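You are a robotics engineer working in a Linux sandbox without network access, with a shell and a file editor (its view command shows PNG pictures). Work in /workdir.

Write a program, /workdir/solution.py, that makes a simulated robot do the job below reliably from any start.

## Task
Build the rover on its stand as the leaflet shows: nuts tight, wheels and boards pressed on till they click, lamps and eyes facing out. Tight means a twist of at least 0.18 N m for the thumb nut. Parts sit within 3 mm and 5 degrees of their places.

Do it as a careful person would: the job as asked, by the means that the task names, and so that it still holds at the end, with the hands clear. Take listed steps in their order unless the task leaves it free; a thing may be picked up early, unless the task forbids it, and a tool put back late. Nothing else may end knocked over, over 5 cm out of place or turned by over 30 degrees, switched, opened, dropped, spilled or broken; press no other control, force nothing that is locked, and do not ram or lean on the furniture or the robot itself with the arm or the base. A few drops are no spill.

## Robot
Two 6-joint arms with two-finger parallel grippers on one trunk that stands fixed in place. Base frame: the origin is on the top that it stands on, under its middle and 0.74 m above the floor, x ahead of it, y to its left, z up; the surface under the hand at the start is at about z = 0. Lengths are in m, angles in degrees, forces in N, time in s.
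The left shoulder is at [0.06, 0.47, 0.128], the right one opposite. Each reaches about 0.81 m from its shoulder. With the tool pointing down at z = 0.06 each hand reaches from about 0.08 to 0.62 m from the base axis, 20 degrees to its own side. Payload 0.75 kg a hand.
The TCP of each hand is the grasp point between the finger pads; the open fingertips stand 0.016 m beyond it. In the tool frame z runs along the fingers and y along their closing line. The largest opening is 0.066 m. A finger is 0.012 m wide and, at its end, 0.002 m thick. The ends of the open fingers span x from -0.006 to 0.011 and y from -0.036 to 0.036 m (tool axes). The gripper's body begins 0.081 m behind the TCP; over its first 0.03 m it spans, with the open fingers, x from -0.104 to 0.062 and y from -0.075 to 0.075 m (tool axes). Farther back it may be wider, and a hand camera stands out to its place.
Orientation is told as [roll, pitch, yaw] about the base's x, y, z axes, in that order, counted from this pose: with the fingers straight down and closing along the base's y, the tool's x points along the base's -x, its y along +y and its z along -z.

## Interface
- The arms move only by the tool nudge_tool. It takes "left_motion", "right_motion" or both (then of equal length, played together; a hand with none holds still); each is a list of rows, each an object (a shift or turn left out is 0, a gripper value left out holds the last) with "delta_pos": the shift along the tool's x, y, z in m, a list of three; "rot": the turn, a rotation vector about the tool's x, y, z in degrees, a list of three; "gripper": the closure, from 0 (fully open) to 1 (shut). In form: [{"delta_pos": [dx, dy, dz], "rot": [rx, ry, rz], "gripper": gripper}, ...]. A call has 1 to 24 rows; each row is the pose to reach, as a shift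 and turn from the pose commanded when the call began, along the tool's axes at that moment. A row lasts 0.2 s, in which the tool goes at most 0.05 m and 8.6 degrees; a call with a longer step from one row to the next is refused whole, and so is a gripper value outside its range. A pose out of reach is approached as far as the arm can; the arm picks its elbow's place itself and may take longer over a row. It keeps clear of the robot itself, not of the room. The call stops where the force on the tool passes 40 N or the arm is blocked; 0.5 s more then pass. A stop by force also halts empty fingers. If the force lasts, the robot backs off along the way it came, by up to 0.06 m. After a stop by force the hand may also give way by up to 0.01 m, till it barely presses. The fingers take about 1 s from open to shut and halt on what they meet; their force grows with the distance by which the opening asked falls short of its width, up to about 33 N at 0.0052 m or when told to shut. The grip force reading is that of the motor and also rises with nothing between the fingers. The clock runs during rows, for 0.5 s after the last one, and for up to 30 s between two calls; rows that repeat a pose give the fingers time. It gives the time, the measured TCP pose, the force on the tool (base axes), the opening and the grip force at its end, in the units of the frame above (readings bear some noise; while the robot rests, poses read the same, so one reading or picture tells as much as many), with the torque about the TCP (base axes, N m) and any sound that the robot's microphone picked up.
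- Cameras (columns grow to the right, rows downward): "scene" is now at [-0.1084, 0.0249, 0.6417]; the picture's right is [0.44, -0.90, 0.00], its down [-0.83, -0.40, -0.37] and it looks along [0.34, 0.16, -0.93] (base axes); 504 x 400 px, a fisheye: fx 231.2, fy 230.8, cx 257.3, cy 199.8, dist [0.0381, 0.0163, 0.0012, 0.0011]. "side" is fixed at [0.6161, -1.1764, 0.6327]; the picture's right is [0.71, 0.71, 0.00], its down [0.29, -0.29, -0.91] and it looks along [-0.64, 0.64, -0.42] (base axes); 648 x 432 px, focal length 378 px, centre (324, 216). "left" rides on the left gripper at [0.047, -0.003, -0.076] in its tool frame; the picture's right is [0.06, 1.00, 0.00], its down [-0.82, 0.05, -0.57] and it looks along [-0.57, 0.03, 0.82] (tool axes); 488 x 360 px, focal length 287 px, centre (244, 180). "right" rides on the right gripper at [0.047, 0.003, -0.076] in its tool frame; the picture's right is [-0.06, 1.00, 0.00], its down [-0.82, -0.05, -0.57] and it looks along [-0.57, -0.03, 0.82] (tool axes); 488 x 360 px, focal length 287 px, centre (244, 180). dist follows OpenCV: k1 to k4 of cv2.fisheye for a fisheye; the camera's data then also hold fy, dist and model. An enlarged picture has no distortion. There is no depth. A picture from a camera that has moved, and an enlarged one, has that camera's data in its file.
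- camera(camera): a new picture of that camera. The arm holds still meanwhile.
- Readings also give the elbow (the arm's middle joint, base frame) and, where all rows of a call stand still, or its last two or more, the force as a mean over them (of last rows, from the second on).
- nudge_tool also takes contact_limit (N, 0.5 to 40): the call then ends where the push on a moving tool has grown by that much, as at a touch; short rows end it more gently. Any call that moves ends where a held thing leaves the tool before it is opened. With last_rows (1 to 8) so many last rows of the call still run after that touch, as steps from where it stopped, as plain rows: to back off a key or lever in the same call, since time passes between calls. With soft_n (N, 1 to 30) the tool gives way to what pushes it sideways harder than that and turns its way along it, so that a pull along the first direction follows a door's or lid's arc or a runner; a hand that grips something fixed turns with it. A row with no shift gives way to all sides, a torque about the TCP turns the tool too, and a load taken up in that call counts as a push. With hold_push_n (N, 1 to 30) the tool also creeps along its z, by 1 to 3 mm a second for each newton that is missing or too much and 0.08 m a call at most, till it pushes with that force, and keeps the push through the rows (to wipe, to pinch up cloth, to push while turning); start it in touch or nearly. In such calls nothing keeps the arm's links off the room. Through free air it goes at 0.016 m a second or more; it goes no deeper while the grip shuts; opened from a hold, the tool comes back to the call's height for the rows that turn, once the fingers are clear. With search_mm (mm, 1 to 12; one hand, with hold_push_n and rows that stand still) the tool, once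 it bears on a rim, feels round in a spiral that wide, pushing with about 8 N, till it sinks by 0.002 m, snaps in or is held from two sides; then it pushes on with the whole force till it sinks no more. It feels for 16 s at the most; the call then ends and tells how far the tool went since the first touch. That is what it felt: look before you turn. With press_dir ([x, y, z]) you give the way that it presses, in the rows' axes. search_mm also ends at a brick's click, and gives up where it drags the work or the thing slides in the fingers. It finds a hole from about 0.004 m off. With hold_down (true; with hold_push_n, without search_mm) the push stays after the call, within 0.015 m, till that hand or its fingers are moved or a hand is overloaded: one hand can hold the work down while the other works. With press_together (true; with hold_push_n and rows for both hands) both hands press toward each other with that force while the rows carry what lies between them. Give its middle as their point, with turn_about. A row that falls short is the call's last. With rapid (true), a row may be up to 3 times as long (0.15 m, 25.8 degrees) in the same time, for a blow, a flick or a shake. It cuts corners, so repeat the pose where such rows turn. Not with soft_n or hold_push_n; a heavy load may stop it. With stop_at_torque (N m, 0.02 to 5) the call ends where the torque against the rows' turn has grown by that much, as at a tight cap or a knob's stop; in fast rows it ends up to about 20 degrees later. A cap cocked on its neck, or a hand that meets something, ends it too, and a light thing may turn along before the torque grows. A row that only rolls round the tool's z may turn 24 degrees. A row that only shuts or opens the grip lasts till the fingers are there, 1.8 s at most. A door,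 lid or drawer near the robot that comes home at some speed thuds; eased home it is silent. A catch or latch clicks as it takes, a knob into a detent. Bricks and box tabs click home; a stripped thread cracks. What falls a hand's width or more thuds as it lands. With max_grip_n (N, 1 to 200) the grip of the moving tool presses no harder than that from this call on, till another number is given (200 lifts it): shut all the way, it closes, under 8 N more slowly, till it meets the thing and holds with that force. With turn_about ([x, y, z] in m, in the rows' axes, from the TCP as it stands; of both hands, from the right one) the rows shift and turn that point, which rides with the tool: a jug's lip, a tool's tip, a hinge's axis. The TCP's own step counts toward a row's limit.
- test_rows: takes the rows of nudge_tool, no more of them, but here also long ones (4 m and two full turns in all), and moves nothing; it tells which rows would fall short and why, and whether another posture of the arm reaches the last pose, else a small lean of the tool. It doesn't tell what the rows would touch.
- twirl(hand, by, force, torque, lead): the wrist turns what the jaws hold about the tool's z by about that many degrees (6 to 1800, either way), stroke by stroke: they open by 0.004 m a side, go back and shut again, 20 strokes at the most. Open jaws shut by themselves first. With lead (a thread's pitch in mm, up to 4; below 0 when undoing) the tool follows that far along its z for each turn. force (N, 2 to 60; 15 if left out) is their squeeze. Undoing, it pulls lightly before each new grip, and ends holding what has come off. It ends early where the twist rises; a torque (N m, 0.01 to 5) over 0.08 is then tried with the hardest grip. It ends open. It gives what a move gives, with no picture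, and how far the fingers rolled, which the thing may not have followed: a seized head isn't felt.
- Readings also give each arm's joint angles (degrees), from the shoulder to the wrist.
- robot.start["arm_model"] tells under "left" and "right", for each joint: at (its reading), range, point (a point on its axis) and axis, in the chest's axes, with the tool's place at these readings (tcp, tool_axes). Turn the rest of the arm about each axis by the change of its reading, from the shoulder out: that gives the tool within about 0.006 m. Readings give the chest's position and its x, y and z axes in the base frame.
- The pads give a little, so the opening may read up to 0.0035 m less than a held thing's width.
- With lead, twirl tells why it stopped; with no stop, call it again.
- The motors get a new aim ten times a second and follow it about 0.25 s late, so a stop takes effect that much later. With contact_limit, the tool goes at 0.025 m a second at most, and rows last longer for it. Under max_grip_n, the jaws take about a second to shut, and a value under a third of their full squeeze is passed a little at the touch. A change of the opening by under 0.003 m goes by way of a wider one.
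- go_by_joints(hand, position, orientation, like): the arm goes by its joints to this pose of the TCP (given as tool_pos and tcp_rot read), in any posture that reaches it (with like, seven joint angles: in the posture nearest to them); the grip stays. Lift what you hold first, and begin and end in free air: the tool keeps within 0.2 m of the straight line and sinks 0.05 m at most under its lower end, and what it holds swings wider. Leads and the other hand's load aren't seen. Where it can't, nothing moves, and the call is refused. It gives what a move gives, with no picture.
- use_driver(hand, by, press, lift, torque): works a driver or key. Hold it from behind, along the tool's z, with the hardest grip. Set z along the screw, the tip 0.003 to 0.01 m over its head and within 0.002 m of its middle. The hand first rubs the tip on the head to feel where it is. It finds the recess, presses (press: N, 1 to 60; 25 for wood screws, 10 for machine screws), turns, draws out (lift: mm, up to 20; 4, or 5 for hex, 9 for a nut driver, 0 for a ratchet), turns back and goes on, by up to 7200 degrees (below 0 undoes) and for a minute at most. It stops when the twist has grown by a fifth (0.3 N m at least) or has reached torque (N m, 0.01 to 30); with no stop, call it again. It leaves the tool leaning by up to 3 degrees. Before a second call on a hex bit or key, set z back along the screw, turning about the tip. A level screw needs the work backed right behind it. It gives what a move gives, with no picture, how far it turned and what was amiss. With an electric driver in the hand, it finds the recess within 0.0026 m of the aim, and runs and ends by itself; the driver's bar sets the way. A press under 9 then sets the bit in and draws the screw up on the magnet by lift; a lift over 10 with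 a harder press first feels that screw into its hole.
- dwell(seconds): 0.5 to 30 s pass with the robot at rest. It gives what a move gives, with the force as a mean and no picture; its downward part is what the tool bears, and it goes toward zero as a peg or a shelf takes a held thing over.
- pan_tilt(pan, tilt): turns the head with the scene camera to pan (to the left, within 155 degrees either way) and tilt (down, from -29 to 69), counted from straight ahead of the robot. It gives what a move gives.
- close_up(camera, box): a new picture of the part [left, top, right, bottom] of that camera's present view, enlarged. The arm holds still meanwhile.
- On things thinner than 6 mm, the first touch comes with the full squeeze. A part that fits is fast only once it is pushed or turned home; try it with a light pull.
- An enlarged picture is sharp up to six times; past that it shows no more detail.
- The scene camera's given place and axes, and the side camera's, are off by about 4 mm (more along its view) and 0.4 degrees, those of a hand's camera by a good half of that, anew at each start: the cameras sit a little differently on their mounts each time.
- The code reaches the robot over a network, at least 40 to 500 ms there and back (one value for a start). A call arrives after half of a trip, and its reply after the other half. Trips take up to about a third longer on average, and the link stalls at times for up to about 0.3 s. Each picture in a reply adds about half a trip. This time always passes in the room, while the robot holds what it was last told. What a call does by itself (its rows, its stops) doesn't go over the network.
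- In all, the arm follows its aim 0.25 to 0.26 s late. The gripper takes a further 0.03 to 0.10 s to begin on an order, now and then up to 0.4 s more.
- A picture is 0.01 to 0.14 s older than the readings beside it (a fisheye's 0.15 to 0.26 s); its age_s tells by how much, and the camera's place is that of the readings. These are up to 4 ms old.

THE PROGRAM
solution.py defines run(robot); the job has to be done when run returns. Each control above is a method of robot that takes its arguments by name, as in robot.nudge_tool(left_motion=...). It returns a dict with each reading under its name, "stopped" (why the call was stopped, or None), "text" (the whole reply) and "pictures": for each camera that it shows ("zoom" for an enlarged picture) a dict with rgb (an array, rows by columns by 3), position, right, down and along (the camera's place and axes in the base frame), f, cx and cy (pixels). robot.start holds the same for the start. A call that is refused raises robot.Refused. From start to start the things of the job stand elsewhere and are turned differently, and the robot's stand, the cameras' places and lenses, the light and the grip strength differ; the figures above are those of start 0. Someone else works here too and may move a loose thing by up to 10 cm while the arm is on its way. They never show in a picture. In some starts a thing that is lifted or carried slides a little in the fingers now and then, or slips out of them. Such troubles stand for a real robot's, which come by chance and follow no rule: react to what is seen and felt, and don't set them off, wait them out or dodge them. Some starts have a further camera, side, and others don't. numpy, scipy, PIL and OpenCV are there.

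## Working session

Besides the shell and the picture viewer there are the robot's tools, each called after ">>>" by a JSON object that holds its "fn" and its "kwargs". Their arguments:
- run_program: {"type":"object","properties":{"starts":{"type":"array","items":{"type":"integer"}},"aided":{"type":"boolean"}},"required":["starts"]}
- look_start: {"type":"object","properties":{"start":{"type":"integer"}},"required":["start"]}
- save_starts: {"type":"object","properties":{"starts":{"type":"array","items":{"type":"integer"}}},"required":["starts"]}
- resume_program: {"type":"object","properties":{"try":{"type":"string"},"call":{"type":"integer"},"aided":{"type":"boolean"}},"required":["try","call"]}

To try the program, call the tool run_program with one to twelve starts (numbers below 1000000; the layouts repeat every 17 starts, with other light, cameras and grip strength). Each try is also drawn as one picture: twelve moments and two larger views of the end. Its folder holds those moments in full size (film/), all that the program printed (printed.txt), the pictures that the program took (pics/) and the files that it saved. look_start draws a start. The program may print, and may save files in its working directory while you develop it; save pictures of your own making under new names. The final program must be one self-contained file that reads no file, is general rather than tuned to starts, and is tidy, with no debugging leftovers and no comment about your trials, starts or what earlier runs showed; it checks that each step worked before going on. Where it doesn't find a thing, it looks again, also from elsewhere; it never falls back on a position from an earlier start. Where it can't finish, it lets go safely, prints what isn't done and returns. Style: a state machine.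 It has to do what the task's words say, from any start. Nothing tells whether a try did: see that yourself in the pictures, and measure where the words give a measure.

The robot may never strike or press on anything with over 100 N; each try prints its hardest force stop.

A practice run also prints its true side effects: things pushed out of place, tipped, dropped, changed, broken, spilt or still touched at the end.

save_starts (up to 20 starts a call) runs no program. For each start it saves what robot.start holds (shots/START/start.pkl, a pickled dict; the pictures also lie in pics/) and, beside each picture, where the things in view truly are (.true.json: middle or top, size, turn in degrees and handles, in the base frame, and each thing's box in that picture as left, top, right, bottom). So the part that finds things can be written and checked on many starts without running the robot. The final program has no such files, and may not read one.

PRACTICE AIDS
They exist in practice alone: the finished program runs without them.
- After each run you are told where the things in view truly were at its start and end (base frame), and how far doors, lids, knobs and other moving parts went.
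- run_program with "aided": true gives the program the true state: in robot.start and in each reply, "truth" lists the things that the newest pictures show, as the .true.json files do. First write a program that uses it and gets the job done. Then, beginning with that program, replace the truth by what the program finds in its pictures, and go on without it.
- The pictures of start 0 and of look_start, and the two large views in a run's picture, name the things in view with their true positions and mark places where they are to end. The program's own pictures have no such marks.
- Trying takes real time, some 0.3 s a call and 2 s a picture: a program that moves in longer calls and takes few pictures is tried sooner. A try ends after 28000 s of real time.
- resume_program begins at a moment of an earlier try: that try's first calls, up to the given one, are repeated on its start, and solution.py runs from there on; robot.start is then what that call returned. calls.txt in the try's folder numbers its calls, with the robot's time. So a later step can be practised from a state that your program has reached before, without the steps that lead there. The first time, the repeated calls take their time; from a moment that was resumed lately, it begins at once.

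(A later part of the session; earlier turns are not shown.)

```bash
cd /workdir && cat src/a_geometry.py src/b_shapes.py src/c_kit.py
```

```text
import copy
import re
from dataclasses import dataclass

import cv2
import numpy as np
from scipy.spatial import ConvexHull
from scipy.spatial.transform import Rotation


# ---------------------------------------------------------------- geometry
# Lengths are in mm and angles in degrees; a pose is a 4 x 4 matrix.

def shift(x=0.0, y=0.0, z=0.0):
    pose = np.eye(4)
    pose[:3, 3] = x, y, z
    return pose


def turn(x=0.0, y=0.0, z=0.0):
    """The pose that turns by a rotation vector."""
    pose = np.eye(4)
    pose[:3, :3] = cv2.Rodrigues(np.radians([x, y, z]).astype(float))[0]
    return pose


def twist(six):
    return shift(*six[:3]) @ turn(*six[3:])


def untwist(pose):
    return np.r_[pose[:3, 3], Rotation.from_matrix(pose[:3, :3]).as_rotvec(degrees=True)]


def inv(pose):
    out = np.eye(4)
    out[:3, :3] = pose[:3, :3].T
    out[:3, 3] = -pose[:3, :3].T @ pose[:3, 3]
    return out


def rigid(axes, origin):
    """The pose nearest to these axes (columns) at this origin."""
    u, _, vt = np.linalg.svd(axes)
    pose = shift(*origin)
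    pose[:3, :3] = u @ vt
    return pose


def carry(pose, points):
    return np.asarray(points, float) @ pose[:3, :3].T + pose[:3, 3]


def unit(vectors):
    return vectors / (np.linalg.norm(vectors, axis=-1, keepdims=True) + 1e-12)


def dot(a, b):
    return np.einsum('...i,...i->...', a, b)


def norm(vector):
    return float(np.linalg.norm(vector))


def wrap(angle, period=360.0):
    return (angle + period / 2) % period - period / 2


def heading(pose):
    return float(np.degrees(np.arctan2(pose[1, 0], pose[0, 0])))


def lean(pose):
    return float(np.degrees(np.arccos(np.clip(pose[2, 2], -1, 1))))


# ---------------------------------------------------------------- shapes

def spread(length, spacing):
    """Places from 0 to 1, evenly along a length."""
    count = int(round(length / spacing))
    return (np.arange(count) + 0.5) / max(count, 1)


class Solid:
    """A box, or a cylinder along `axis` in that box, with rounded edges."""

    def __init__(self, x, y, z, colour, rounding=0.0, weight=1.0, axis=None):
        self.lo, self.hi = np.sort(np.array([x, y, z], float), axis=1).T
        self.colour, self.rounding, self.weight, self.axis = colour, rounding, weight, axis

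    def edges(self, spacing):
        """Rows of place in the box (0 to 1), tangent, both face normals, and a flank flag."""
        size, eye, rows = self.hi - self.lo, np.eye(3), []
        for a in range(3) if self.axis is None else [self.axis]:
            along, b, c = eye[a], eye[(a + 1) % 3], eye[(a + 2) % 3]
            if self.axis is None:
                rows += [np.r_[s * along + i * b + j * c, along, (2 * i - 1) * b, (2 * j - 1) * c, 0]
                         for i in (0, 1) for j in (0, 1) for s in spread(size[a], spacing)]
                continue
            rows += [np.r_[s * along + (b + c) / 2, side * along, b, c, 1]
                     for side in (-1, 1) for s in spread(size[a], spacing)]
            for s in spread(max(np.pi * size[(a + 1) % 3], 14 * spacing), spacing):
                out = np.cos(2 * np.pi * s) * b + np.sin(2 * np.pi * s) * c
                rows += [np.r_[i * along + (b + c + out) / 2, np.cross(along, out), out, (2 * i - 1) * along, 0]
                         for i in (0, 1)]
        return np.array(rows).reshape(-1, 13)

    def hit(self, origin, rays):
        """Distance along each unit ray to the solid, infinite where it misses."""
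        near, far = np.zeros(len(rays)), np.full(len(rays), np.inf)
        for a in range(3) if self.axis is None else [self.axis]:
            t0, t1 = (self.lo[a] - origin[a]) / rays[:, a], (self.hi[a] - origin[a]) / rays[:, a]
            near, far = np.maximum(near, np.minimum(t0, t1)), np.minimum(far, np.maximum(t0, t1))
        if self.axis is not None:
            across = [(self.axis + 1) % 3, (self.axis + 2) % 3]
            o, d = (origin - (self.lo + self.hi) / 2)[across], rays[:, across]
            a, b = dot(d, d), d @ o
            gap = b * b - a * (o @ o - (self.hi - self.lo)[across[0]] ** 2 / 4)
            root = np.sqrt(np.maximum(gap, 0))
            near = np.maximum(near, (-b - root) / a)
            far = np.where(gap > 0, np.minimum(far, (-b + root) / a), -1)
        return np.where(near < far, near, np.inf)

    def distance(self, points):
        """About how far outside each point lies."""
        beyond = np.maximum(self.lo - points, points - self.hi)
        if self.axis is not None:
            across = [(self.axis + 1) % 3, (self.axis + 2) % 3]
            radial = np.linalg.norm((points - (self.lo + self.hi) / 2)[:, across], axis=1)
            beyond[:, across] = (radial - (self.hi - self.lo)[across[0]] / 2)[:, None]
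        return beyond.max(1)


class Hull:
    """A convex solid given by its corners."""

    def __init__(self, corners, colour, weight=1.0):
        self.hull = ConvexHull(np.array(corners, float))
        self.lo, self.hi = self.hull.min_bound, self.hull.max_bound
        self.planes = np.unique(self.hull.equations.round(5), axis=0)
        self.colour, self.rounding, self.weight = colour, 0.0, weight

    def edges(self, spacing):
        hull, rows = self.hull, []
        for face, others in enumerate(hull.neighbors):
            for corner, other in enumerate(others):
                normals = hull.equations[[face, other], :3]
                if other > face and dot(*normals) < 0.95:
                    a, b = hull.points[np.delete(hull.simplices[face], corner)]
                    rows += [np.r_[(a + s * (b - a) - self.lo) / (self.hi - self.lo), unit(b - a), normals.ravel(), 0]
                             for s in spread(norm(b - a), spacing)]
        return np.array(rows).reshape(-1, 13)

    def hit(self, origin, rays):
        slope = rays @ self.planes[:, :3].T + 1e-12
        t = -(self.planes[:, :3] @ origin + self.planes[:, 3]) / slope
        near, far = np.where(slope < 0, t, 0).max(1), np.where(slope > 0, t, np.inf).min(1)
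        return np.where(np.maximum(near, 0) < far, near, np.inf)

    def distance(self, points):
        return (points @ self.planes[:, :3].T + self.planes[:, 3]).max(1)


class Shape:
    """A thing made of solids, with points spread along their edges."""

    def __init__(self, *solids, spacing=2.0):
        self.solids, self.spacing = solids, spacing
        self.lo = np.min([s.lo for s in solids], axis=0)
        self.hi = np.max([s.hi for s in solids], axis=0)
        parts = [s.edges(spacing if s.weight else 4 * spacing) for s in solids]
        self.owner = np.repeat(np.arange(len(solids)), [len(p) for p in parts])
        rows = np.vstack(parts)
        self.place, self.tangent, self.face1, self.face2 = np.split(rows[:, :12], 4, axis=1)
        self.flank = rows[:, 12] > 0
        lo, hi = (np.array([getattr(s, end) for s in solids])[self.owner] for end in ('lo', 'hi'))
        self.corner = lo + self.place * (hi - lo)
        self.radius = dot(hi - lo, np.abs(self.face1)) / 2 * self.flank
        self.rounding = np.array([s.rounding for s in solids])[self.owner] * ~self.flank
        self.weight = np.array([s.weight for s in solids])[self.owner]

    def box(self):
        return np.array([[x, y, z] for x in (self.lo[0], self.hi[0]) for y in (self.lo[1], self.hi[1])
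                         for z in (self.lo[2], self.hi[2])])

    def distance(self, points, most):
        """How far the nearest of the points lies outside, up to `most`."""
        points = points[np.all((points > self.lo - most) & (points < self.hi + most), axis=1)]
        return min(solid.distance(points).min(initial=most) for solid in self.solids) if len(points) else most

    def gap(self, other, pose, most=5.0):
        """The room between this shape and another that has `pose` in this one's frame."""
        corners = carry(pose, other.box())
        if np.any(corners.min(0) > self.hi + most) or np.any(corners.max(0) < self.lo - most):
            return most
        return min(self.distance(carry(pose, other.corner), most), other.distance(carry(inv(pose), self.corner), most))

    def outline(self, eye):
        """For each edge point as seen from `eye`: its sharp and its rounded place, the way
        out of the solid across the line of sight, and how well it can be measured."""
        sight = unit(self.corner - eye)
        out = unit(np.cross(self.tangent, sight))
        both = self.face1 + self.face2
        cos1, cos2 = -dot(self.face1, sight), -dot(self.face2, sight)
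        crease = (np.minimum(cos1, cos2) > 0) & ~self.flank
        out *= np.where(self.flank | (dot(out, both) > 0), 1, -1)[:, None]
        sharp = self.corner + out * self.radius[:, None]
        bulge = np.where(crease[:, None], both * 0.707, out)
        point = sharp + self.rounding[:, None] * (bulge - both)
        weight = self.weight * np.where(crease, 0.5 / (1 + (self.rounding / 0.4) ** 2), 1)
        weight = weight * (self.flank | (np.maximum(cos1, cos2) > 0))
        return sharp, point, out, weight


class Body:
    """A frame in the tree of poses, with a shape or without."""

    def __init__(self, name, parent=None, local=None, shape=None):
        self.name, self.parent, self.shape = name, parent, shape
        self.local = np.eye(4) if local is None else local

    @property
    def pose(self):
        return self.local if self.parent is None else self.parent.pose @ self.local

    @pose.setter
    def pose(self, pose):
        pose = pose if self.parent is None else inv(self.parent.pose) @ pose
        self.local = rigid(pose[:3, :3], pose[:3, 3])

    def attach(self, parent):
        pose, self.parent = self.pose, parent
        self.pose = pose

    def rides_on(self, other):
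        return self is other or (self.parent is not None and self.parent.rides_on(other))


# ---------------------------------------------------------------- the kit
# A part's frame lies in the middle of its underside; x points to the rover's rear.

BLACK, GREY, STEEL, WOOD = (35, 32, 30), (125, 118, 110), (140, 134, 128), (190, 160, 115)
ORANGE, YELLOW, WHITE, GREEN = (180, 80, 30), (190, 145, 20), (190, 175, 155), (35, 85, 40)
BLUE, PURPLE, TEAL, RED, ANY = (45, 70, 140), (90, 45, 115), (45, 95, 115), (160, 35, 28), (np.nan,) * 3
TRAY_FLOOR = 4.0


def span(half, middle=0.0):
    return middle - half, middle + half


def rod(x, y, radius, z, colour, **more):
    return Solid(span(radius, x), span(radius, y), z, colour, axis=2, **more)


def axle(x, z, radius, y, colour, **more):
    return Solid(span(radius, x), y, span(radius, z), colour, axis=1, **more)


def hole(x, y, radius, z):
    return rod(x, y, radius, (z - 0.05, z + 0.02), ANY, weight=0.5)


def finger_shape(side):
    def level(z, bulge=0.0):
        inner, outer = 0.078 * z, min(1.55 + 0.41 * z, 25)
        return [(x, side * y, z) for x, y in ((-5.05 - 0.36 * z - bulge / 4, inner), (5.05 + 0.315 * z, inner),
                                              (-5.05 - 0.21 * z - bulge, outer), (5.05 + 0.19 * z, outer))]

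    return Shape(Hull(level(0) + level(32), BLACK), Hull(level(32) + level(48), BLACK, 0),
                 Hull(level(48) + level(63, 11) + level(75, 11), BLACK, 0), spacing=1.0)


def stand_shape():
    return Shape(Solid(span(72), span(52), (0, 7.6), STEEL, 0.6), Solid(span(52), span(24), (7.6, 31), STEEL, 0.9),
                 *(rod(42 * s, -13 * s, 3, (31, 39), ANY, rounding=1.5) for s in (1, -1)))


def chassis_shape():
    solids = [Solid((-68, 74), span(24), (0, 3), BLACK, 0.3), Solid((-26.7, 44.5), span(43), (0, 3), BLACK, 0.3)]
    solids.append(rod(-60, 0, 8, (-16, 0), WHITE, weight=0))
    for s in (1, -1):
        outer, inner, across = span(0.05, 42.9 * s), span(0.05, 18.2 * s), (18.2 * s, 43 * s)
        low = (((-24.6, 42.3), outer, 10.3), ((-24.6, 42.3), inner, 10.3), ((-26.7, -24.6), across, 12.3),
               ((42.3, 44.5), across, 12.3), (span(0.05, 31.4 * s), span(17), 8))
        tall = (((-23, -16), outer), ((-8, -0.8), outer), ((-23, -0.8), inner))
        solids += [Solid(x, y, (3, z), BLACK, weight=0.5) for x, y, z in low]
        solids += [Solid(x, y, (10.3, 18.2), BLACK, weight=0.5) for x, y in tall]
        solids += [rod(54 * s, 0, 2.85, (3, 51), ANY, rounding=1.5), hole(42 * s, -13 * s, 3.6, 3)]
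    return Shape(*solids)


def deck_shape():
    solids = [Solid((-83, 70), span(30), (0, 3), ORANGE, 0.4), Solid(span(20), span(3), (3, 8.8), ORANGE, 0.8, 0.3)]
    walls = [(span(0.05, x), span(24.6), 10.5) for x in (-82.6, -69.1)]
    for s in (1, -1):
        walls += [(span(28.2), span(0.05, y * s), 7.6) for y in (18.9, 29.9)]
        walls += [(span(0.05, x), (18.9 * s, 29.9 * s), 7.6) for x in span(28.2)]
        walls.append(((-82.6, -69.1), span(0.05, 24.6 * s), 10.5))
        solids.append(hole(54 * s, 0, 3.5, 3))
    return Shape(*solids, *(Solid(x, y, (3, z), ORANGE, weight=0.4) for x, y, z in walls))


def motor_shape(side):
    return Shape(Solid((-31.9, 5), span(9.4), (0, 22), YELLOW, 1.5),
                 axle(-21, 11.2, 2.6, (9.4 * side, 21.1 * side), WHITE, rounding=0.8),
                 Solid((5, 11.8), span(8.2), span(10.8, 11.2), WHITE, 1.5, 0.5),
                 Solid((11.8, 27), span(8), span(10, 11.2), ANY, 4, 0),
                 Solid((27, 31.6), span(6.9), span(9.2, 11.2), BLACK, 2, 0.5), spacing=1.5)


def wheel_shape():
    """The wheel's frame lies in its middle; the hub points along y."""
    return Shape(axle(0, 0, 29.8, span(4.6), BLACK, rounding=1), axle(0, 0, 5.6, (4.6, 13.2), BLACK),
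                 axle(0, 0, 2.8, (13.15, 13.22), ANY, weight=0.5), axle(0, 0, 7, (-4.8, -4.6), YELLOW), spacing=1.5)


def computer_shape():
    vents = [Solid(span(0.6, x), (0, 10.9), (10.95, 11.02), BLACK, weight=0.3) for x in range(-18, 19, 4)]
    return Shape(Solid(span(29.8), span(14.8), (0, 11), WHITE, 1.2), Solid(span(20), (-11.2, -6.9), (11, 15.3), BLACK, 1),
                 *vents, spacing=1.5)


def green_board_shape():
    return Shape(Solid(span(30), span(15), (7.8, 9.8), GREEN, 0.3),
                 Solid(span(28.9), (9.35, 14.8), (0, 7.8), BLACK), Solid(span(28.9), (-14.8, -3.9), (0, 7.8), BLACK),
                 Solid(span(1.65, -18), span(7), (9.8, 14.7), BLACK, 1),
                 Solid(span(2.45, 18), span(5), (9.8, 14.7), BLACK, 1),
                 Solid(span(3.5), span(3.5, 4), (9.8, 10.8), BLACK, weight=0.5),
                 Solid(span(3), span(2, -8), (9.8, 10.8), BLACK, weight=0.5), spacing=1.5)


def small_board_shape(colour, chip):
    return Shape(Solid(span(8), span(10.95), (9, 11), colour, 0.3), Solid(span(7.85), span(10.85), (0, 9), BLACK),
                 chip, spacing=1.0)


def light_bar_shape():
    """The lamps face along -x."""
    lamps = [Solid((-3.6, -3), span(2.45, y), span(2.45, 10.9), WHITE, weight=0.5) for y in (-18, -6, 6, 18)]
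    return Shape(Solid(span(3), span(25.8), (0, 17), WHITE, 1), Solid((-3.05, -2.5), span(24), (6.9, 15), BLACK),
                 *lamps, spacing=1.5)


def range_finder_shape():
    """The eyes face along -x."""
    eyes = [Solid((-11, -4), span(7.4, y), span(7.4, 17.7), ANY, axis=0, weight=0.5) for y in (-12, 12)]
    return Shape(Solid(span(4), span(21.9), (0, 26.9), RED, 1), *eyes, spacing=1.5)


def tray_shape(x, y, holders=()):
    rims = [Solid((x[0] + 10, x[1] - 10), side, (0, 12), GREY, 1, 0.3) for side in ((y[0], y[0] + 3), (y[1] - 3, y[1]))]
    rims += [Solid(side, (y[0] + 10, y[1] - 10), (0, 12), GREY, 1, 0.3) for side in ((x[0], x[0] + 3), (x[1] - 3, x[1]))]
    return Shape(Solid(x, y, (0, TRAY_FLOOR), GREY, weight=0), *rims,
                 *(Solid(hx, hy, (TRAY_FLOOR, top), GREY) for hx, hy, top in holders), spacing=4.0)


GRIPPER_BODY = Shape(Solid((-59, 62), span(80), (93, 130), BLACK), Solid((62, 107), span(35), (93, 130), BLACK), spacing=12.0)
BATTERY = Shape(Solid(span(28.9), span(16.9), (0, 29.9), TEAL, 2))
SPACER = Shape(rod(0, 0, 7.95, (0, 33.9), WHITE), hole(0, 0, 3.35, 33.9), spacing=1.0)
NUT = Shape(rod(0, 0, 12.9, (0, 13.9), BLACK), hole(0, 0, 3.2, 13.9), spacing=1.0)
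BLUE_BOARD = small_board_shape(BLUE, Solid(span(2.9), span(2.9), (11, 12), BLACK, weight=0.5))
PURPLE_BOARD = small_board_shape(PURPLE, Solid(span(4.7), span(5.8), (11, 13.3), ANY, 0.3))

# How the kit is packed: each tray's shape, and its parts with their shapes and places.
PACKING = {
    'frame tray': (tray_shape((-198.1, 96.2), (-157.3, 67.1)), {
        'chassis': (chassis_shape(), shift(-3, 0, 21.7)),
        'deck': (deck_shape(), shift(5, -103, 13.7)),
        'battery': (BATTERY, shift(-143, 17, 4)),
        'front nut': (NUT, shift(-119, -61, 4)),
        'rear nut': (NUT, shift(-119, -113, 4)),
        'front spacer': (SPACER, shift(-167, -61, 4)),
        'rear spacer': (SPACER, shift(-167, -113, 4))}),
    'electronics tray': (tray_shape((-152.5, 142.2), (-183, 40.4), (
        (span(22, 87.1), span(7, -145.2), 12), (span(22, -2.7), span(7, -136.3), 12),
        (span(4.2, -118), span(27.6, -24), 8.8), (span(4.2, -118), span(27.6, -114), 8.8),
        (span(5.6, -66.8), span(23.2, -124), 10.1))), {
        'right motor': (motor_shape(-1), shift(88, -3.5, 4)),
        'left motor': (motor_shape(1), shift(88, -77.5, 4)),
        'right wheel': (wheel_shape(), shift(87.1, -145.2, 34)),
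        'left wheel': (wheel_shape(), shift(-2.7, -136.3, 34) @ turn(z=180)),
        'computer': (computer_shape(), shift(0, 0, 4)),
        'green board': (green_board_shape(), shift(0, -67, 4)),
        'blue board': (BLUE_BOARD, shift(-70, 4, 4)),
        'purple board': (PURPLE_BOARD, shift(-70, -52, 4)),
        'right light bar': (light_bar_shape(), shift(-118, -114, 4)),
        'left light bar': (light_bar_shape(), shift(-118, -24, 4)),
        'range finder': (range_finder_shape(), shift(-66.8, -124, 4))}),
}
```

```bash
cd /workdir && cat src/d_vision.py
```

```text
# ---------------------------------------------------------------- vision

class View:
    """A pinhole picture taken by the camera `camera`, which is a Body."""

    def __init__(self, picture, camera):
        self.rgb, self.f, self.camera = picture['rgb'], picture['f'], camera
        self.centre = np.array([picture['cx'], picture['cy']]) - 0.5
        self.smooth = cv2.GaussianBlur(self.rgb.astype(np.float32), (0, 0), 0.8)

    def project(self, points):
        seen = carry(inv(self.camera.pose), points)
        depth = np.maximum(seen[..., 2:], 1.0)
        return self.f * seen[..., :2] / depth + self.centre, seen

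    def contains(self, pixels, margin):
        return np.all((pixels > margin) & (pixels < np.array(self.rgb.shape[1::-1]) - 1 - margin), axis=-1)

    def sample(self, pixels, image=None):
        return cv2.remap(self.smooth if image is None else image, pixels.astype(np.float32), None,
                         cv2.INTER_LINEAR, borderMode=cv2.BORDER_REPLICATE)


def cast(scene, origin, rays):
    """The nearest solid along each ray: distance, body index, solid index and colour."""
    depth = np.full(len(rays), np.inf)
    which, solid_of = np.full(len(rays), -1), np.full(len(rays), -1)
    colour = np.full((len(rays), 3), np.nan)
    for index, body in enumerate(scene):
        back = inv(body.pose)
        eye, way = carry(back, origin), rays @ back[:3, :3].T + 1e-9
        near = np.flatnonzero(Solid(*zip(body.shape.lo, body.shape.hi), None).hit(eye, way) < depth)
        if not len(near):
            continue
        hits = np.array([solid.hit(eye, way[near]) for solid in body.shape.solids])
        first, distance = hits.argmin(0), hits.min(0)
        closer = distance < depth[near]
        near, first = near[closer], first[closer]
        depth[near], which[near], solid_of[near] = distance[closer], index, first
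        colour[near] = np.array([solid.colour for solid in body.shape.solids], float)[first]
    return depth, which, solid_of, colour


class Edges:
    """The edge points of `bodies` that a view should show, and the edges found near them."""

    def __init__(self, view, bodies, scene, gap=5.0):
        self.view, self.bodies = view, bodies
        eye, rows = view.camera.pose[:3, 3], []
        for index, body in enumerate(bodies):
            shape, pose = body.shape, body.pose
            sharp, point, out, weight = shape.outline(carry(inv(pose), eye))
            pixels, seen = view.project(carry(pose, point))
            share = np.minimum(1, shape.spacing * view.f / np.maximum(seen[:, 2], 1) / gap)
            chosen = (np.arange(len(point)) * 0.618034) % 1 < share
            k = np.flatnonzero(chosen & (weight > 0.03) & (seen[:, 2] > 20) & view.contains(pixels, 3))
            rows.append(np.c_[point[k], carry(pose, sharp[k]), out[k] @ pose[:3, :3].T,
                              shape.tangent[k] @ pose[:3, :3].T, weight[k], k, shape.owner[k],
                              np.full(len(k), index), np.full(len(k), scene.index(body))])
        rows = np.vstack(rows)
        sharp, out, owner, own = rows[:, 3:6], rows[:, 6:9], rows[:, 14], rows[:, 16]
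        distance = np.linalg.norm(sharp - eye, axis=1)
        aside = np.maximum(0.2, 0.9 * distance / view.f)
        rays = unit(np.vstack([sharp - out * aside[:, None], sharp + out * aside[:, None]]) - eye)
        depth, which, solid, colour = (np.stack(np.split(a, 2)) for a in cast(scene, eye, rays))
        mine = (which == own) & (solid == owner)
        depth = np.minimum(depth, 1e4)
        hidden = (~mine & (depth < distance - 1.0 - 4 * aside)).any(0)
        step = np.nan_to_num(colour[1] - colour[0])
        alike = (colour[0] == colour[1]).all(1)
        seam = alike & ~mine.all(0) & (np.abs(depth[0] - depth[1]) < 1.0 + 4 * aside)
        keep = mine.any(0) & ~hidden & ~seam
        rows, step, alike = rows[keep], step[keep], alike[keep]
        self.points, self.index, self.body = rows[:, :3], rows[:, 13].astype(int), rows[:, 15].astype(int)
        self.clear = np.linalg.norm(step, axis=1) > 45
        self.step = unit(step)
        self.weight = rows[:, 12] * np.where(self.clear, 1.0, np.where(alike, 0.3, 0.5))
        self.pixels, seen = view.project(self.world())
        along = unit(view.project(self.world() + 0.1 * rows[:, 9:12])[0] - self.pixels)
        outward = view.project(self.world() + 0.1 * rows[:, 6:9])[0] - self.pixels
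        self.normal = along[:, ::-1] * [1, -1]
        self.normal *= np.sign(dot(self.normal, outward))[:, None]
        self.along, self.scale = along, view.f / seen[:, 2]

    def __len__(self):
        return len(self.points)

    def world(self):
        poses = np.array([body.pose for body in self.bodies])[self.body]
        return np.einsum('nij,nj->ni', poses[:, :3, :3], self.points) + poses[:, :3, 3]

    def contrast(self, slope, level):
        """How much a colour slope across each edge point is like the one expected there."""
        size = np.linalg.norm(slope, axis=-1)
        agree = dot(slope, self.step[:, None]) / (size + 1e-6)
        size = size * np.where(self.clear[:, None], np.clip(0.4 + agree, 0.05, 1), 1)
        ratio = (size / (3.0 + 0.045 * level)) ** 2
        return size, ratio / (1 + ratio)

    def seek(self, reach):
        """Keep the best few edges within `reach` pixels of each point, along its normal."""
        steps = np.arange(-reach - 2, reach + 3)
        line = self.pixels[:, None] + steps[None, :, None] * self.normal[:, None]
        profile = sum(self.view.sample(line + s * self.along[:, None]) for s in (-1.5, 0, 1.5)) / 3
        size, strength = self.contrast((profile[:, 2:] - profile[:, :-2]) / 2, profile[:, 1:-1].mean(-1))
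        before, here, after = size[:, :-2], size[:, 1:-1], size[:, 2:]
        around = cv2.dilate(size.astype(np.float32), np.ones((1, 7), np.uint8))[:, 1:-1]
        peaks = strength[:, 1:-1] * ((here > before) & (here >= after)) * here / (around + 1e-6)
        peaks *= self.view.contains(line[:, 2:-2], 1)
        place = steps[2:-2] + np.clip((after - before) / (2 * (2 * here - before - after) + 1e-6), -0.5, 0.5)
        best = np.argsort(-peaks, axis=1)[:, :4]
        self.found, self.strength = (np.take_along_axis(a, best, axis=1) for a in (place, peaks))

    def misses(self, width):
        """Each point's distance to its likeliest edge in pixels, and the belief in that edge."""
        pixels, seen = self.view.project(self.world())
        miss = self.found - dot(pixels - self.pixels, self.normal)[:, None]
        width = np.maximum(width, 0.2 * self.scale)[:, None]
        belief = self.strength / (1 + (miss / width) ** 2) ** 2
        best = belief.argmax(1)[:, None]
        return np.take_along_axis(miss, best, 1)[:, 0], np.take_along_axis(belief, best, 1)[:, 0], seen

    def slopes(self, seen):
        """How each point moves across its edge in the picture as it moves in the room."""
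        across = np.c_[self.normal, -dot(self.normal, seen[:, :2]) / seen[:, 2]] * self.view.f / seen[:, 2:]
        return across @ self.view.camera.pose[:3, :3].T

    def trust(self, belief, width):
        return self.weight * belief / (0.6 ** 2 + (0.25 * self.scale) ** 2 + (0.3 * width) ** 2)

    def slide(self, reach):
        """The shift of all points within `reach` pixels that meets most edges, and its score."""
        pitch = max(1.5, reach / 14)
        image = cv2.GaussianBlur(self.view.smooth, (0, 0), 0.6 * pitch)
        grid = np.arange(-reach, reach + 0.1, pitch)
        shifts = np.stack(np.meshgrid(grid, grid), axis=-1).reshape(-1, 2)
        at, half = (self.pixels[:, None] + shifts).astype(np.float32), 0.6 * pitch * self.normal[:, None]
        outer, inner = self.view.sample(at + half, image), self.view.sample(at - half, image)
        strength = self.contrast((outer - inner) / 3, (outer[..., 1] + inner[..., 1]) / 2)[1]
        score = self.weight @ strength / self.weight.sum() * (1 - 0.1 * dot(shifts, shifts) / reach ** 2)
        return shifts[score.argmax()], score.max()


class Fit:
    """Moves the bodies in `free` till the edges of `bodies` lie on those in the views.

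    `free` gives each movable body's doubt along and about its own axes. `reaches` are the
    search ranges of the rounds in pixels; `slide` is that of a first rough shift."""

    def __init__(self, views, bodies, scene, free, reaches=(10, 4), slide=0):
        self.free = list(free)
        self.first = [body.local for body in self.free]
        self.stiffness = 1 / np.maximum(np.concatenate([free[body] for body in self.free]), 1e-4) ** 2
        for count, reach in enumerate(reaches):
            self.edges = [edges for edges in (Edges(view, bodies, scene) for view in views) if len(edges)]
            for edges in self.edges:
                if slide and not count:
                    sparse = Edges(edges.view, bodies, scene, gap=max(5, len(edges) / 40))
                    edges.pixels = edges.pixels + (sparse if len(sparse) else edges).slide(slide)[0]
                edges.seek(reach)
            if slide and not count:
                self.step(None)
            for width in np.geomspace(reach * 0.7, max(1.0, reach / 6), 6):
                self.step(width)

    def step(self, width):
        gone = np.concatenate([untwist(inv(first) @ body.local) for body, first in zip(self.free, self.first)])
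        normal, pull = np.diag(self.stiffness), -self.stiffness * gone
        for edges in self.edges:
            miss, belief, seen = edges.misses(width or 1)
            if width is None:
                miss, belief = dot(edges.pixels - edges.view.project(edges.world())[0], edges.normal), 0.01
            rows, trust = self.jacobian(edges, seen), edges.trust(belief, width or 10)
            normal, pull = normal + rows.T @ (rows * trust[:, None]), pull + rows.T @ (trust * miss)
        self.covariance = np.linalg.inv(normal)
        for body, change in zip(self.free, (self.covariance @ pull).reshape(-1, 6)):
            body.local = body.local @ twist(change)

    def jacobian(self, edges, seen):
        slope, points, columns = edges.slopes(seen), edges.world(), []
        for body in self.free:
            sign = np.array([b.rides_on(body) for b in edges.bodies], float) - edges.view.camera.rides_on(body)
            pose = body.pose
            local = slope @ pose[:3, :3] * sign[edges.body, None]
            columns += [local, np.radians(np.cross(carry(inv(pose), points), local))]
        return np.hstack(columns)

    def match(self, body=None, view=None):
        """The share of a body's edge points that lie on edges, and how many were in sight."""
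        met = total = 0.0
        for edges in self.edges:
            if view in (None, edges.view):
                weight = edges.weight * (True if body is None else edges.body == edges.bodies.index(body))
                met, total = met + weight @ np.minimum(1, 2 * edges.misses(2.0)[1]), total + weight.sum()
        return met / max(total, 1e-6), total

    def doubt(self, body):
        start = 6 * self.free.index(body)
        return np.sqrt(np.diag(self.covariance)[start:start + 6])
```

```bash
cd /workdir && cat src/e_arm.py
```

```text
# ---------------------------------------------------------------- the arms
# A hand's frame lies between the fingertips: y along the closing line, z up the fingers,
# x away from the hand's camera.

TCP_TO_HAND = shift(2.9, 0, 16) @ turn(y=180)


def tcp_pose(reply, side):
    axes = Rotation.from_euler('xyz', reply[side + '_tcp_rot'], degrees=True).as_matrix()
    return rigid(axes, np.multiply(reply[side + '_tool_pos'], 1e3)) @ turn(y=180)


def camera_pose(picture):
    return rigid(np.transpose([picture['right'], picture['down'], picture['along']]),
                 np.multiply(picture['position'], 1e3))


class Chain:
    """The kinematics of an arm's six joints."""

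    JOINTS = [0, 1, 3, 4, 5, 6]
    LINK_KG = np.array([0, 0.8, 0.32, 0.41, 0.12, 0.65])

    def __init__(self, model, chest):
        self.at, self.limits = (np.array(model[key])[self.JOINTS] for key in ('at', 'range'))
        self.points = (np.array(model['point'])[self.JOINTS] + chest) * 1e3
        self.axes = unit(np.array(model['axis'])[self.JOINTS])
        self.hand = rigid(np.transpose(model['tool_axes']), np.add(model['tcp'], chest) * 1e3) @ TCP_TO_HAND

    def links(self, joints):
        """The hand's pose, and a point on each joint's axis with that axis."""
        pose, points, axes = np.eye(4), [], []
        for point, axis, angle in zip(self.points, self.axes, joints - self.at):
            points.append(carry(pose, point))
            axes.append(pose[:3, :3] @ axis)
            swing = turn(*axis * angle)
            swing[:3, 3] = point - swing[:3, :3] @ point
            pose = pose @ swing
        return pose @ self.hand, np.array(points), np.array(axes)

    def forward(self, joints):
        return self.links(joints)[0]

    def jacobian(self, joints):
        """The hand's pose, and its motion along and about its own axes for a degree of each joint."""
        pose, points, axes = self.links(joints)
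        rotation = pose[:3, :3]
        return pose, np.hstack([np.radians(np.cross(axes, pose[:3, 3] - points)) @ rotation, axes @ rotation]).T

    def inverse(self, goal, joints):
        for _ in range(25):
            pose, jacobian = self.jacobian(joints)
            miss = untwist(inv(pose) @ goal)
            if np.abs(miss).max() < 2e-3:
                break
            change = np.linalg.solve(jacobian.T @ jacobian + 1e-4 * np.eye(6), jacobian.T @ miss)
            joints = joints + change / max(1, np.abs(change).max() / 25)
        return joints

    def loads(self, joints):
        """The torque of the arm's weight about each joint, in N m."""
        _, points, axes = self.links(joints)
        middles = (points + np.vstack([points[1:], points[-1:]])) / 2
        levers = np.array([self.LINK_KG[j:] @ (middles[j:] - points[j]) for j in range(6)])
        return dot(np.cross(levers, [0, 0, -9.81e-3]), axes)


class Calibration:
    """A Kalman filter for where a hand truly is: it learns each joint's offset and sag, the
    shoulder's place, and a rest that holds only near the present posture."""

    OFFSET, SAG, SHOULDER, REST = slice(0, 6), slice(6, 12), slice(12, 15), slice(15, 21)
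    REST_DOUBT = np.array([1, 1, 1, 0.2, 0.2, 0.25])
    PLAY = np.array([0.15, 0.15, 0.15, 0.05, 0.05, 0.05])

    def __init__(self, chain, joints):
        self.chain, self.joints, self.state = chain, joints, np.zeros(21)
        self.state[self.SAG] = 0, 0.03, 0.2, 0, 0, 0
        self.covariance = np.diag(np.r_[[2.5] * 6, 0.01, 0.1, 0.3, 1, 1, 0.01, 6, 6, 3, self.REST_DOUBT] ** 2)

    def bend(self, joints):
        return self.state[self.OFFSET] + self.state[self.SAG] * self.chain.loads(joints)

    def pose(self, joints):
        return (shift(*self.state[self.SHOULDER]) @ self.chain.forward(joints + self.bend(joints))
                @ twist(self.state[self.REST]))

    def inverse(self, pose, joints):
        goal = shift(*-self.state[self.SHOULDER]) @ pose @ inv(twist(self.state[self.REST]))
        bent = self.chain.inverse(goal, joints + self.bend(joints))
        return bent - self.bend(bent - self.bend(bent))

    def slopes(self, joints):
        pose, jacobian = self.chain.jacobian(joints + self.bend(joints))
        return np.hstack([jacobian, jacobian * self.chain.loads(joints),
                          np.vstack([pose[:3, :3].T, np.zeros((3, 3))]), np.eye(6)])

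    def covariance_at(self, joints):
        """The covariance, grown by the way gone since the last look."""
        way = norm((joints - self.joints) * [1, 1, 1, 0.5, 0.5, 0.3])
        return self.covariance + np.diag(np.r_[np.zeros(15), self.REST_DOUBT ** 2 * (1 - np.exp(-way / 20))])

    def doubt(self, joints):
        slopes = self.slopes(joints)
        return np.sqrt(np.diag(slopes @ self.covariance_at(joints) @ slopes.T))

    def unsettle(self, point, place, angle):
        """Allow for the site being off by about `place`, and turned about `point` by about `angle`."""
        ways = np.zeros((3, 21))
        ways[:2, self.SHOULDER] = place * np.eye(2, 3)
        ways[2, 0] = angle
        ways[2, self.SHOULDER] = np.radians(angle) * np.cross(self.chain.axes[0], self.chain.points[0] - point)
        self.covariance = self.covariance + ways.T @ ways

    def learn(self, joints, seen, covariance):
        before, self.covariance, self.joints = self.state, self.covariance_at(joints), joints
        for _ in range(3):
            slopes = self.slopes(self.joints)
            miss = untwist(inv(self.pose(self.joints)) @ seen) + slopes @ (self.state - before)
            gain = self.covariance @ slopes.T @ np.linalg.inv(
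                slopes @ self.covariance @ slopes.T + covariance + np.diag(self.PLAY ** 2))
            self.state = before + gain @ miss
        self.covariance = (np.eye(21) - gain @ slopes) @ self.covariance


class Trouble(Exception):
    """Something did not work out."""


class Stopped(Trouble):
    """A move ended early."""


class Link:
    """Calls the robot and keeps the sounds that it tells of."""

    def __init__(self, robot):
        self.robot, self.start, self.sounds = robot, robot.start, []

    def call(self, control, **arguments):
        try:
            reply = getattr(self.robot, control)(**arguments)
        except self.robot.Refused as refusal:
            raise Trouble(f'{control} was refused: {refusal}') from refusal
        self.sounds += re.findall(r'\w+', ' '.join(re.findall(r'heard: (.*)', reply['text'])))
        return reply


class Arm:
    """Moves a hand to true poses, leading each joint by what weight and friction hold back."""

    OPEN = 66.0
    STIFFNESS = np.radians([100, 400, 350, 78, 37, 10])  # N m for a degree
    LEAST_ELBOW_BEND = 27.0
    WALL_Y = 548.0  # the left elbow must stay short of the wall

    def __init__(self, link, side):
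        self.link, self.side, start = link, side, link.start
        self.chain = Chain(start['arm_model'][side], start['chest position'])
        self.joints = np.array(start[side + '_joint angles'])[Chain.JOINTS]
        self.calibration, self.sites, self.site = Calibration(self.chain, self.joints), {}, None
        self.hand = Body(side + ' hand', shape=GRIPPER_BODY)
        mount = inv(tcp_pose(start, side) @ TCP_TO_HAND) @ camera_pose(start['pictures'][side])
        self.camera = Body(side, self.hand, mount)
        self.fingers = [Body('finger', self.hand, shape=finger_shape(s)) for s in (1, -1)]
        self.aim, self.trim, self.known = self.joints, np.zeros(6), set()
        self.note(start)

    def note(self, reply):
        """Take in the readings of a reply."""
        self.reply = reply
        rounded = np.array(reply[self.side + '_joint angles'])[Chain.JOINTS]
        pose, jacobian = self.chain.jacobian(rounded)
        weights = 1 / np.array([0.12, 0.12, 0.12, 0.04, 0.04, 0.04])
        miss, jacobian = untwist(inv(pose) @ tcp_pose(reply, self.side) @ TCP_TO_HAND) * weights, jacobian.T * weights
        self.joints = rounded + np.linalg.solve(jacobian @ jacobian.T + np.eye(6) / 0.04 ** 2, jacobian @ miss)
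        self.hand.pose = self.calibration.pose(self.joints)
        self.set_opening(reply[self.side + '_gripper_width'] * 1e3)

    def work_at(self, site):
        """From now on, reckon the hand's pose against this tray or stand."""
        if site not in self.sites:
            self.sites[site] = copy.copy(self.calibration)
            self.sites[site].unsettle(site.pose[:3, 3], 3, 1)
        self.site, self.calibration = site, self.sites[site]
        self.note(self.reply)

    def set_opening(self, opening):
        self.opening = opening
        for finger, s in zip(self.fingers, (1, -1)):
            finger.local = shift(y=s * opening / 2)

    def reset_aim(self):
        """Give the motors a known aim at the present pose."""
        self.aim = self.joints + self.drag(self.joints)[0]
        tcp = self.chain.forward(self.aim) @ inv(TCP_TO_HAND) @ turn(y=180)
        self.note(self.link.call(
            'go_by_joints', hand=self.side, position=(tcp[:3, 3] / 1e3).tolist(),
            orientation=Rotation.from_matrix(tcp[:3, :3]).as_euler('xyz', degrees=True).tolist(),
            like=list(self.reply[self.side + '_joint angles'])))

    # Postures

    def posture(self, pose):
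        """The joint readings, elbow up, that put the hand at a pose."""
        out = pose[:3, 3] - self.chain.points[0]
        seed = np.array([np.degrees(np.arctan2(out[1], out[0])) * self.chain.axes[0, 2], 0, 100, 0, 80, 0])
        seed[5] = heading(inv(self.chain.forward(seed)) @ pose) * dot(self.chain.axes[5], self.chain.hand[:3, 2])
        joints = self.calibration.inverse(pose, seed)
        return np.r_[joints[:5], wrap(joints[5])]

    def strain(self, joints, pose):
        """1 where the arm is stretched too far for a pose, -1 where its elbow nears the wall."""
        if joints[2] < self.LEAST_ELBOW_BEND or norm((self.calibration.pose(joints) - pose)[:3, 3]) > 1:
            return 1
        return -int(self.chain.links(joints + self.calibration.bend(joints))[1][2, 1] > self.WALL_Y)

    def reaches(self, pose, spare=4.0):
        joints, limits = self.posture(pose), self.chain.limits
        return not self.strain(joints, pose) and bool(np.all((joints > limits[:, 0] + spare) & (joints < limits[:, 1] - spare)))

    def clears_body(self, pose):
        """Whether the robot would let the hand go to a pose, with a little to spare."""
        aim = self.chain.forward(self.posture(pose))
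        inward = unit((self.chain.points[0] - aim[:3, 3]) * [1, 1, 0])
        rows = self.rows([shift(*4 * inward) @ shift(z=z) @ aim for z in (60, -2)])
        text = self.link.call('test_rows', **{self.side + '_motion': rows})['text']
        return 'fall short' not in text or ('another posture' in text and "robot's body" not in text)

    def leaned(self, pose):
        """The pose, leaned about the fingertips as far as it takes to ease the arm."""
        across = np.cross([0, 0, 1], unit((self.chain.points[0] - pose[:3, 3]) * [1, 1, 0]))
        for _ in range(20):
            strain = self.strain(self.posture(pose), pose)
            if not strain:
                break
            pose = shift(*pose[:3, 3]) @ turn(*across * 3 * strain) @ shift(*-pose[:3, 3]) @ pose
        return pose

    def line(self, joints, goal):
        """Postures along the straight line from a posture to a pose."""
        first = self.calibration.pose(joints)
        way, postures = untwist(inv(first) @ goal), [joints]
        for share in np.linspace(0, 1, 2 + int(np.abs(way).max() / 6))[1:]:
            postures.append(self.calibration.inverse(first @ twist(way * share), postures[-1]))
        return postures

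    def swing(self, joints, goal):
        """Postures along a level arc from a posture to a pose."""
        heights = np.linspace(self.calibration.pose(joints)[2, 3], goal[2, 3], 7)
        postures = []
        for between, height in zip(np.linspace(joints, self.posture(goal), 7), heights):
            pose = self.calibration.pose(between)
            postures.append(self.calibration.inverse(self.leaned(shift(z=height - pose[2, 3]) @ pose), between))
        return postures

    def paced(self, postures, step):
        """One posture for each row: at most `step` mm apart, and closer at both ends."""
        poses = [self.chain.forward(joints) for joints in postures]
        ways = np.array([untwist(inv(a) @ b) for a, b in zip(poses, poses[1:])])
        gone = np.r_[0, np.cumsum(np.maximum(np.linalg.norm(ways[:, :3], axis=1),
                                             np.linalg.norm(ways[:, 3:], axis=1) * max(1, step / 7.2)))]
        for count in range(1, 400):
            ramp = np.minimum(np.arange(count), 8)
            steps = np.minimum(step, np.minimum(4 * 2.5 ** ramp, 1.5 * 2.5 ** ramp[::-1]))
            if steps.sum() >= gone[-1]:
                break
        marks = np.cumsum(steps) / steps.sum() * gone[-1]
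        return list(np.transpose([np.interp(marks, gone, column) for column in np.transpose(postures)]))

    # Aims

    def drag(self, joints):
        """The middle and the half width of the range in which each motor's aim leaves its joint at rest."""
        loads = self.chain.loads(joints)
        return (self.trim - 0.11 * loads - [0, 0.24, 0, 0, 0, 0],
                0.07 * np.abs(loads) + [0.1, 0.28, 0.1, 0.12, 0.15, 0.1])

    def give(self, joints, force):
        """By how much each motor's aim must lead for the hand to push with a force."""
        pose, jacobian = self.chain.jacobian(joints)
        return np.degrees(jacobian[:3].T @ (force @ pose[:3, :3])) / 1e3 / self.STIFFNESS

    def rows(self, poses):
        back = TCP_TO_HAND @ inv(self.chain.forward(self.aim))
        steps = [untwist(back @ pose @ inv(TCP_TO_HAND)) for pose in poses]
        return [{'delta_pos': (step[:3] / 1e3).tolist(), 'rot': step[3:].tolist()} for step in steps]

    def send(self, aims, opening=None, **options):
        """Give the motors these aims, one for each row."""
        queue, before, pace = [], self.aim, 3 if options.get('rapid') else 1
        for aim in aims:
            way = untwist(inv(self.chain.forward(before)) @ self.chain.forward(aim))
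            queue += list(np.linspace(before, aim, 2 + int(max(norm(way[:3]) / 44, norm(way[3:]) / 8.2) / pace))[1:])
            before = aim
        for first in range(0, len(queue), 24):
            batch = queue[first:first + 24]
            rows = self.rows([self.chain.forward(aim) for aim in batch])
            if opening is not None:
                rows[0]['gripper'] = float(np.clip(1 - opening / self.OPEN, 0, 1))
            self.note(self.link.call('nudge_tool', **{self.side + '_motion': rows}, **options))
            self.aim = batch[-1]
            if self.reply['stopped'] or 'commanded pose' in self.reply['text']:
                self.aim = self.joints
                raise Stopped(self.reply['stopped'] or 'out of reach')

    def follow(self, postures, opening=None, sticking=1.0, **options):
        """Go through postures, one for each row."""
        aims, before = [], self.joints
        lead = self.aim - self.joints - self.drag(self.joints)[0]
        for joints in postures:
            middle, friction = self.drag(joints)
            friction = friction * sticking
            lead, before = np.clip(np.clip(lead, -friction, friction) + 8 * (joints - before), -friction, friction), joints
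            aims.append(joints + middle + lead)
        self.send(aims, opening, **options)

    # Moves

    def move(self, goal, step=20.0, opening=None, free=True):
        """Go straight to a pose. What a move through free air misses trims the next."""
        postures = self.paced(self.line(self.joints, goal), step)
        self.follow(postures, opening)
        if free:
            self.trim = np.clip(0.9 * self.trim + 0.35 * (postures[-1] - self.joints), -0.5, 0.5)

    def travel(self, goal, height, opening=None):
        """Rise to a height, swing over, and come down to a pose."""
        here = self.hand.pose
        postures = self.line(self.joints, self.leaned(shift(z=max(0, height - here[2, 3])) @ here))
        postures += self.swing(postures[-1], self.leaned(shift(z=max(0, height - goal[2, 3])) @ goal))
        postures += self.line(postures[-1], self.leaned(goal))
        self.trim = self.trim / 2
        self.follow(self.paced(postures, 36), opening)

    def push(self, force, rows=5, joints=None):
        """Build up a push, given in the base's axes, where the hand stands."""
        joints = self.joints if joints is None else joints
        middle, friction = self.drag(joints)
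        extra = self.give(joints, np.asarray(force, float))
        self.send(np.linspace(self.aim, joints + middle + extra + np.clip(4 * extra, -friction, friction), rows + 1)[1:])

    def roll(self, poses, opening, **options):
        """Set the opening, then turn briskly through poses about the fingers' axis."""
        postures = [self.posture(pose) for pose in poses]
        self.send([self.aim] + [joints + self.drag(joints)[0] for joints in postures], opening, rapid=True, **options)
        self.trim = np.clip(self.trim + 0.3 * (postures[-1] - self.joints) * [1, 1, 1, 1, 1, 0], -0.8, 0.8)

    def relax(self):
        self.push([0, 0, 0], 2)

    def grip(self, opening, **options):
        self.send([self.aim] * 2, opening, **options)
```

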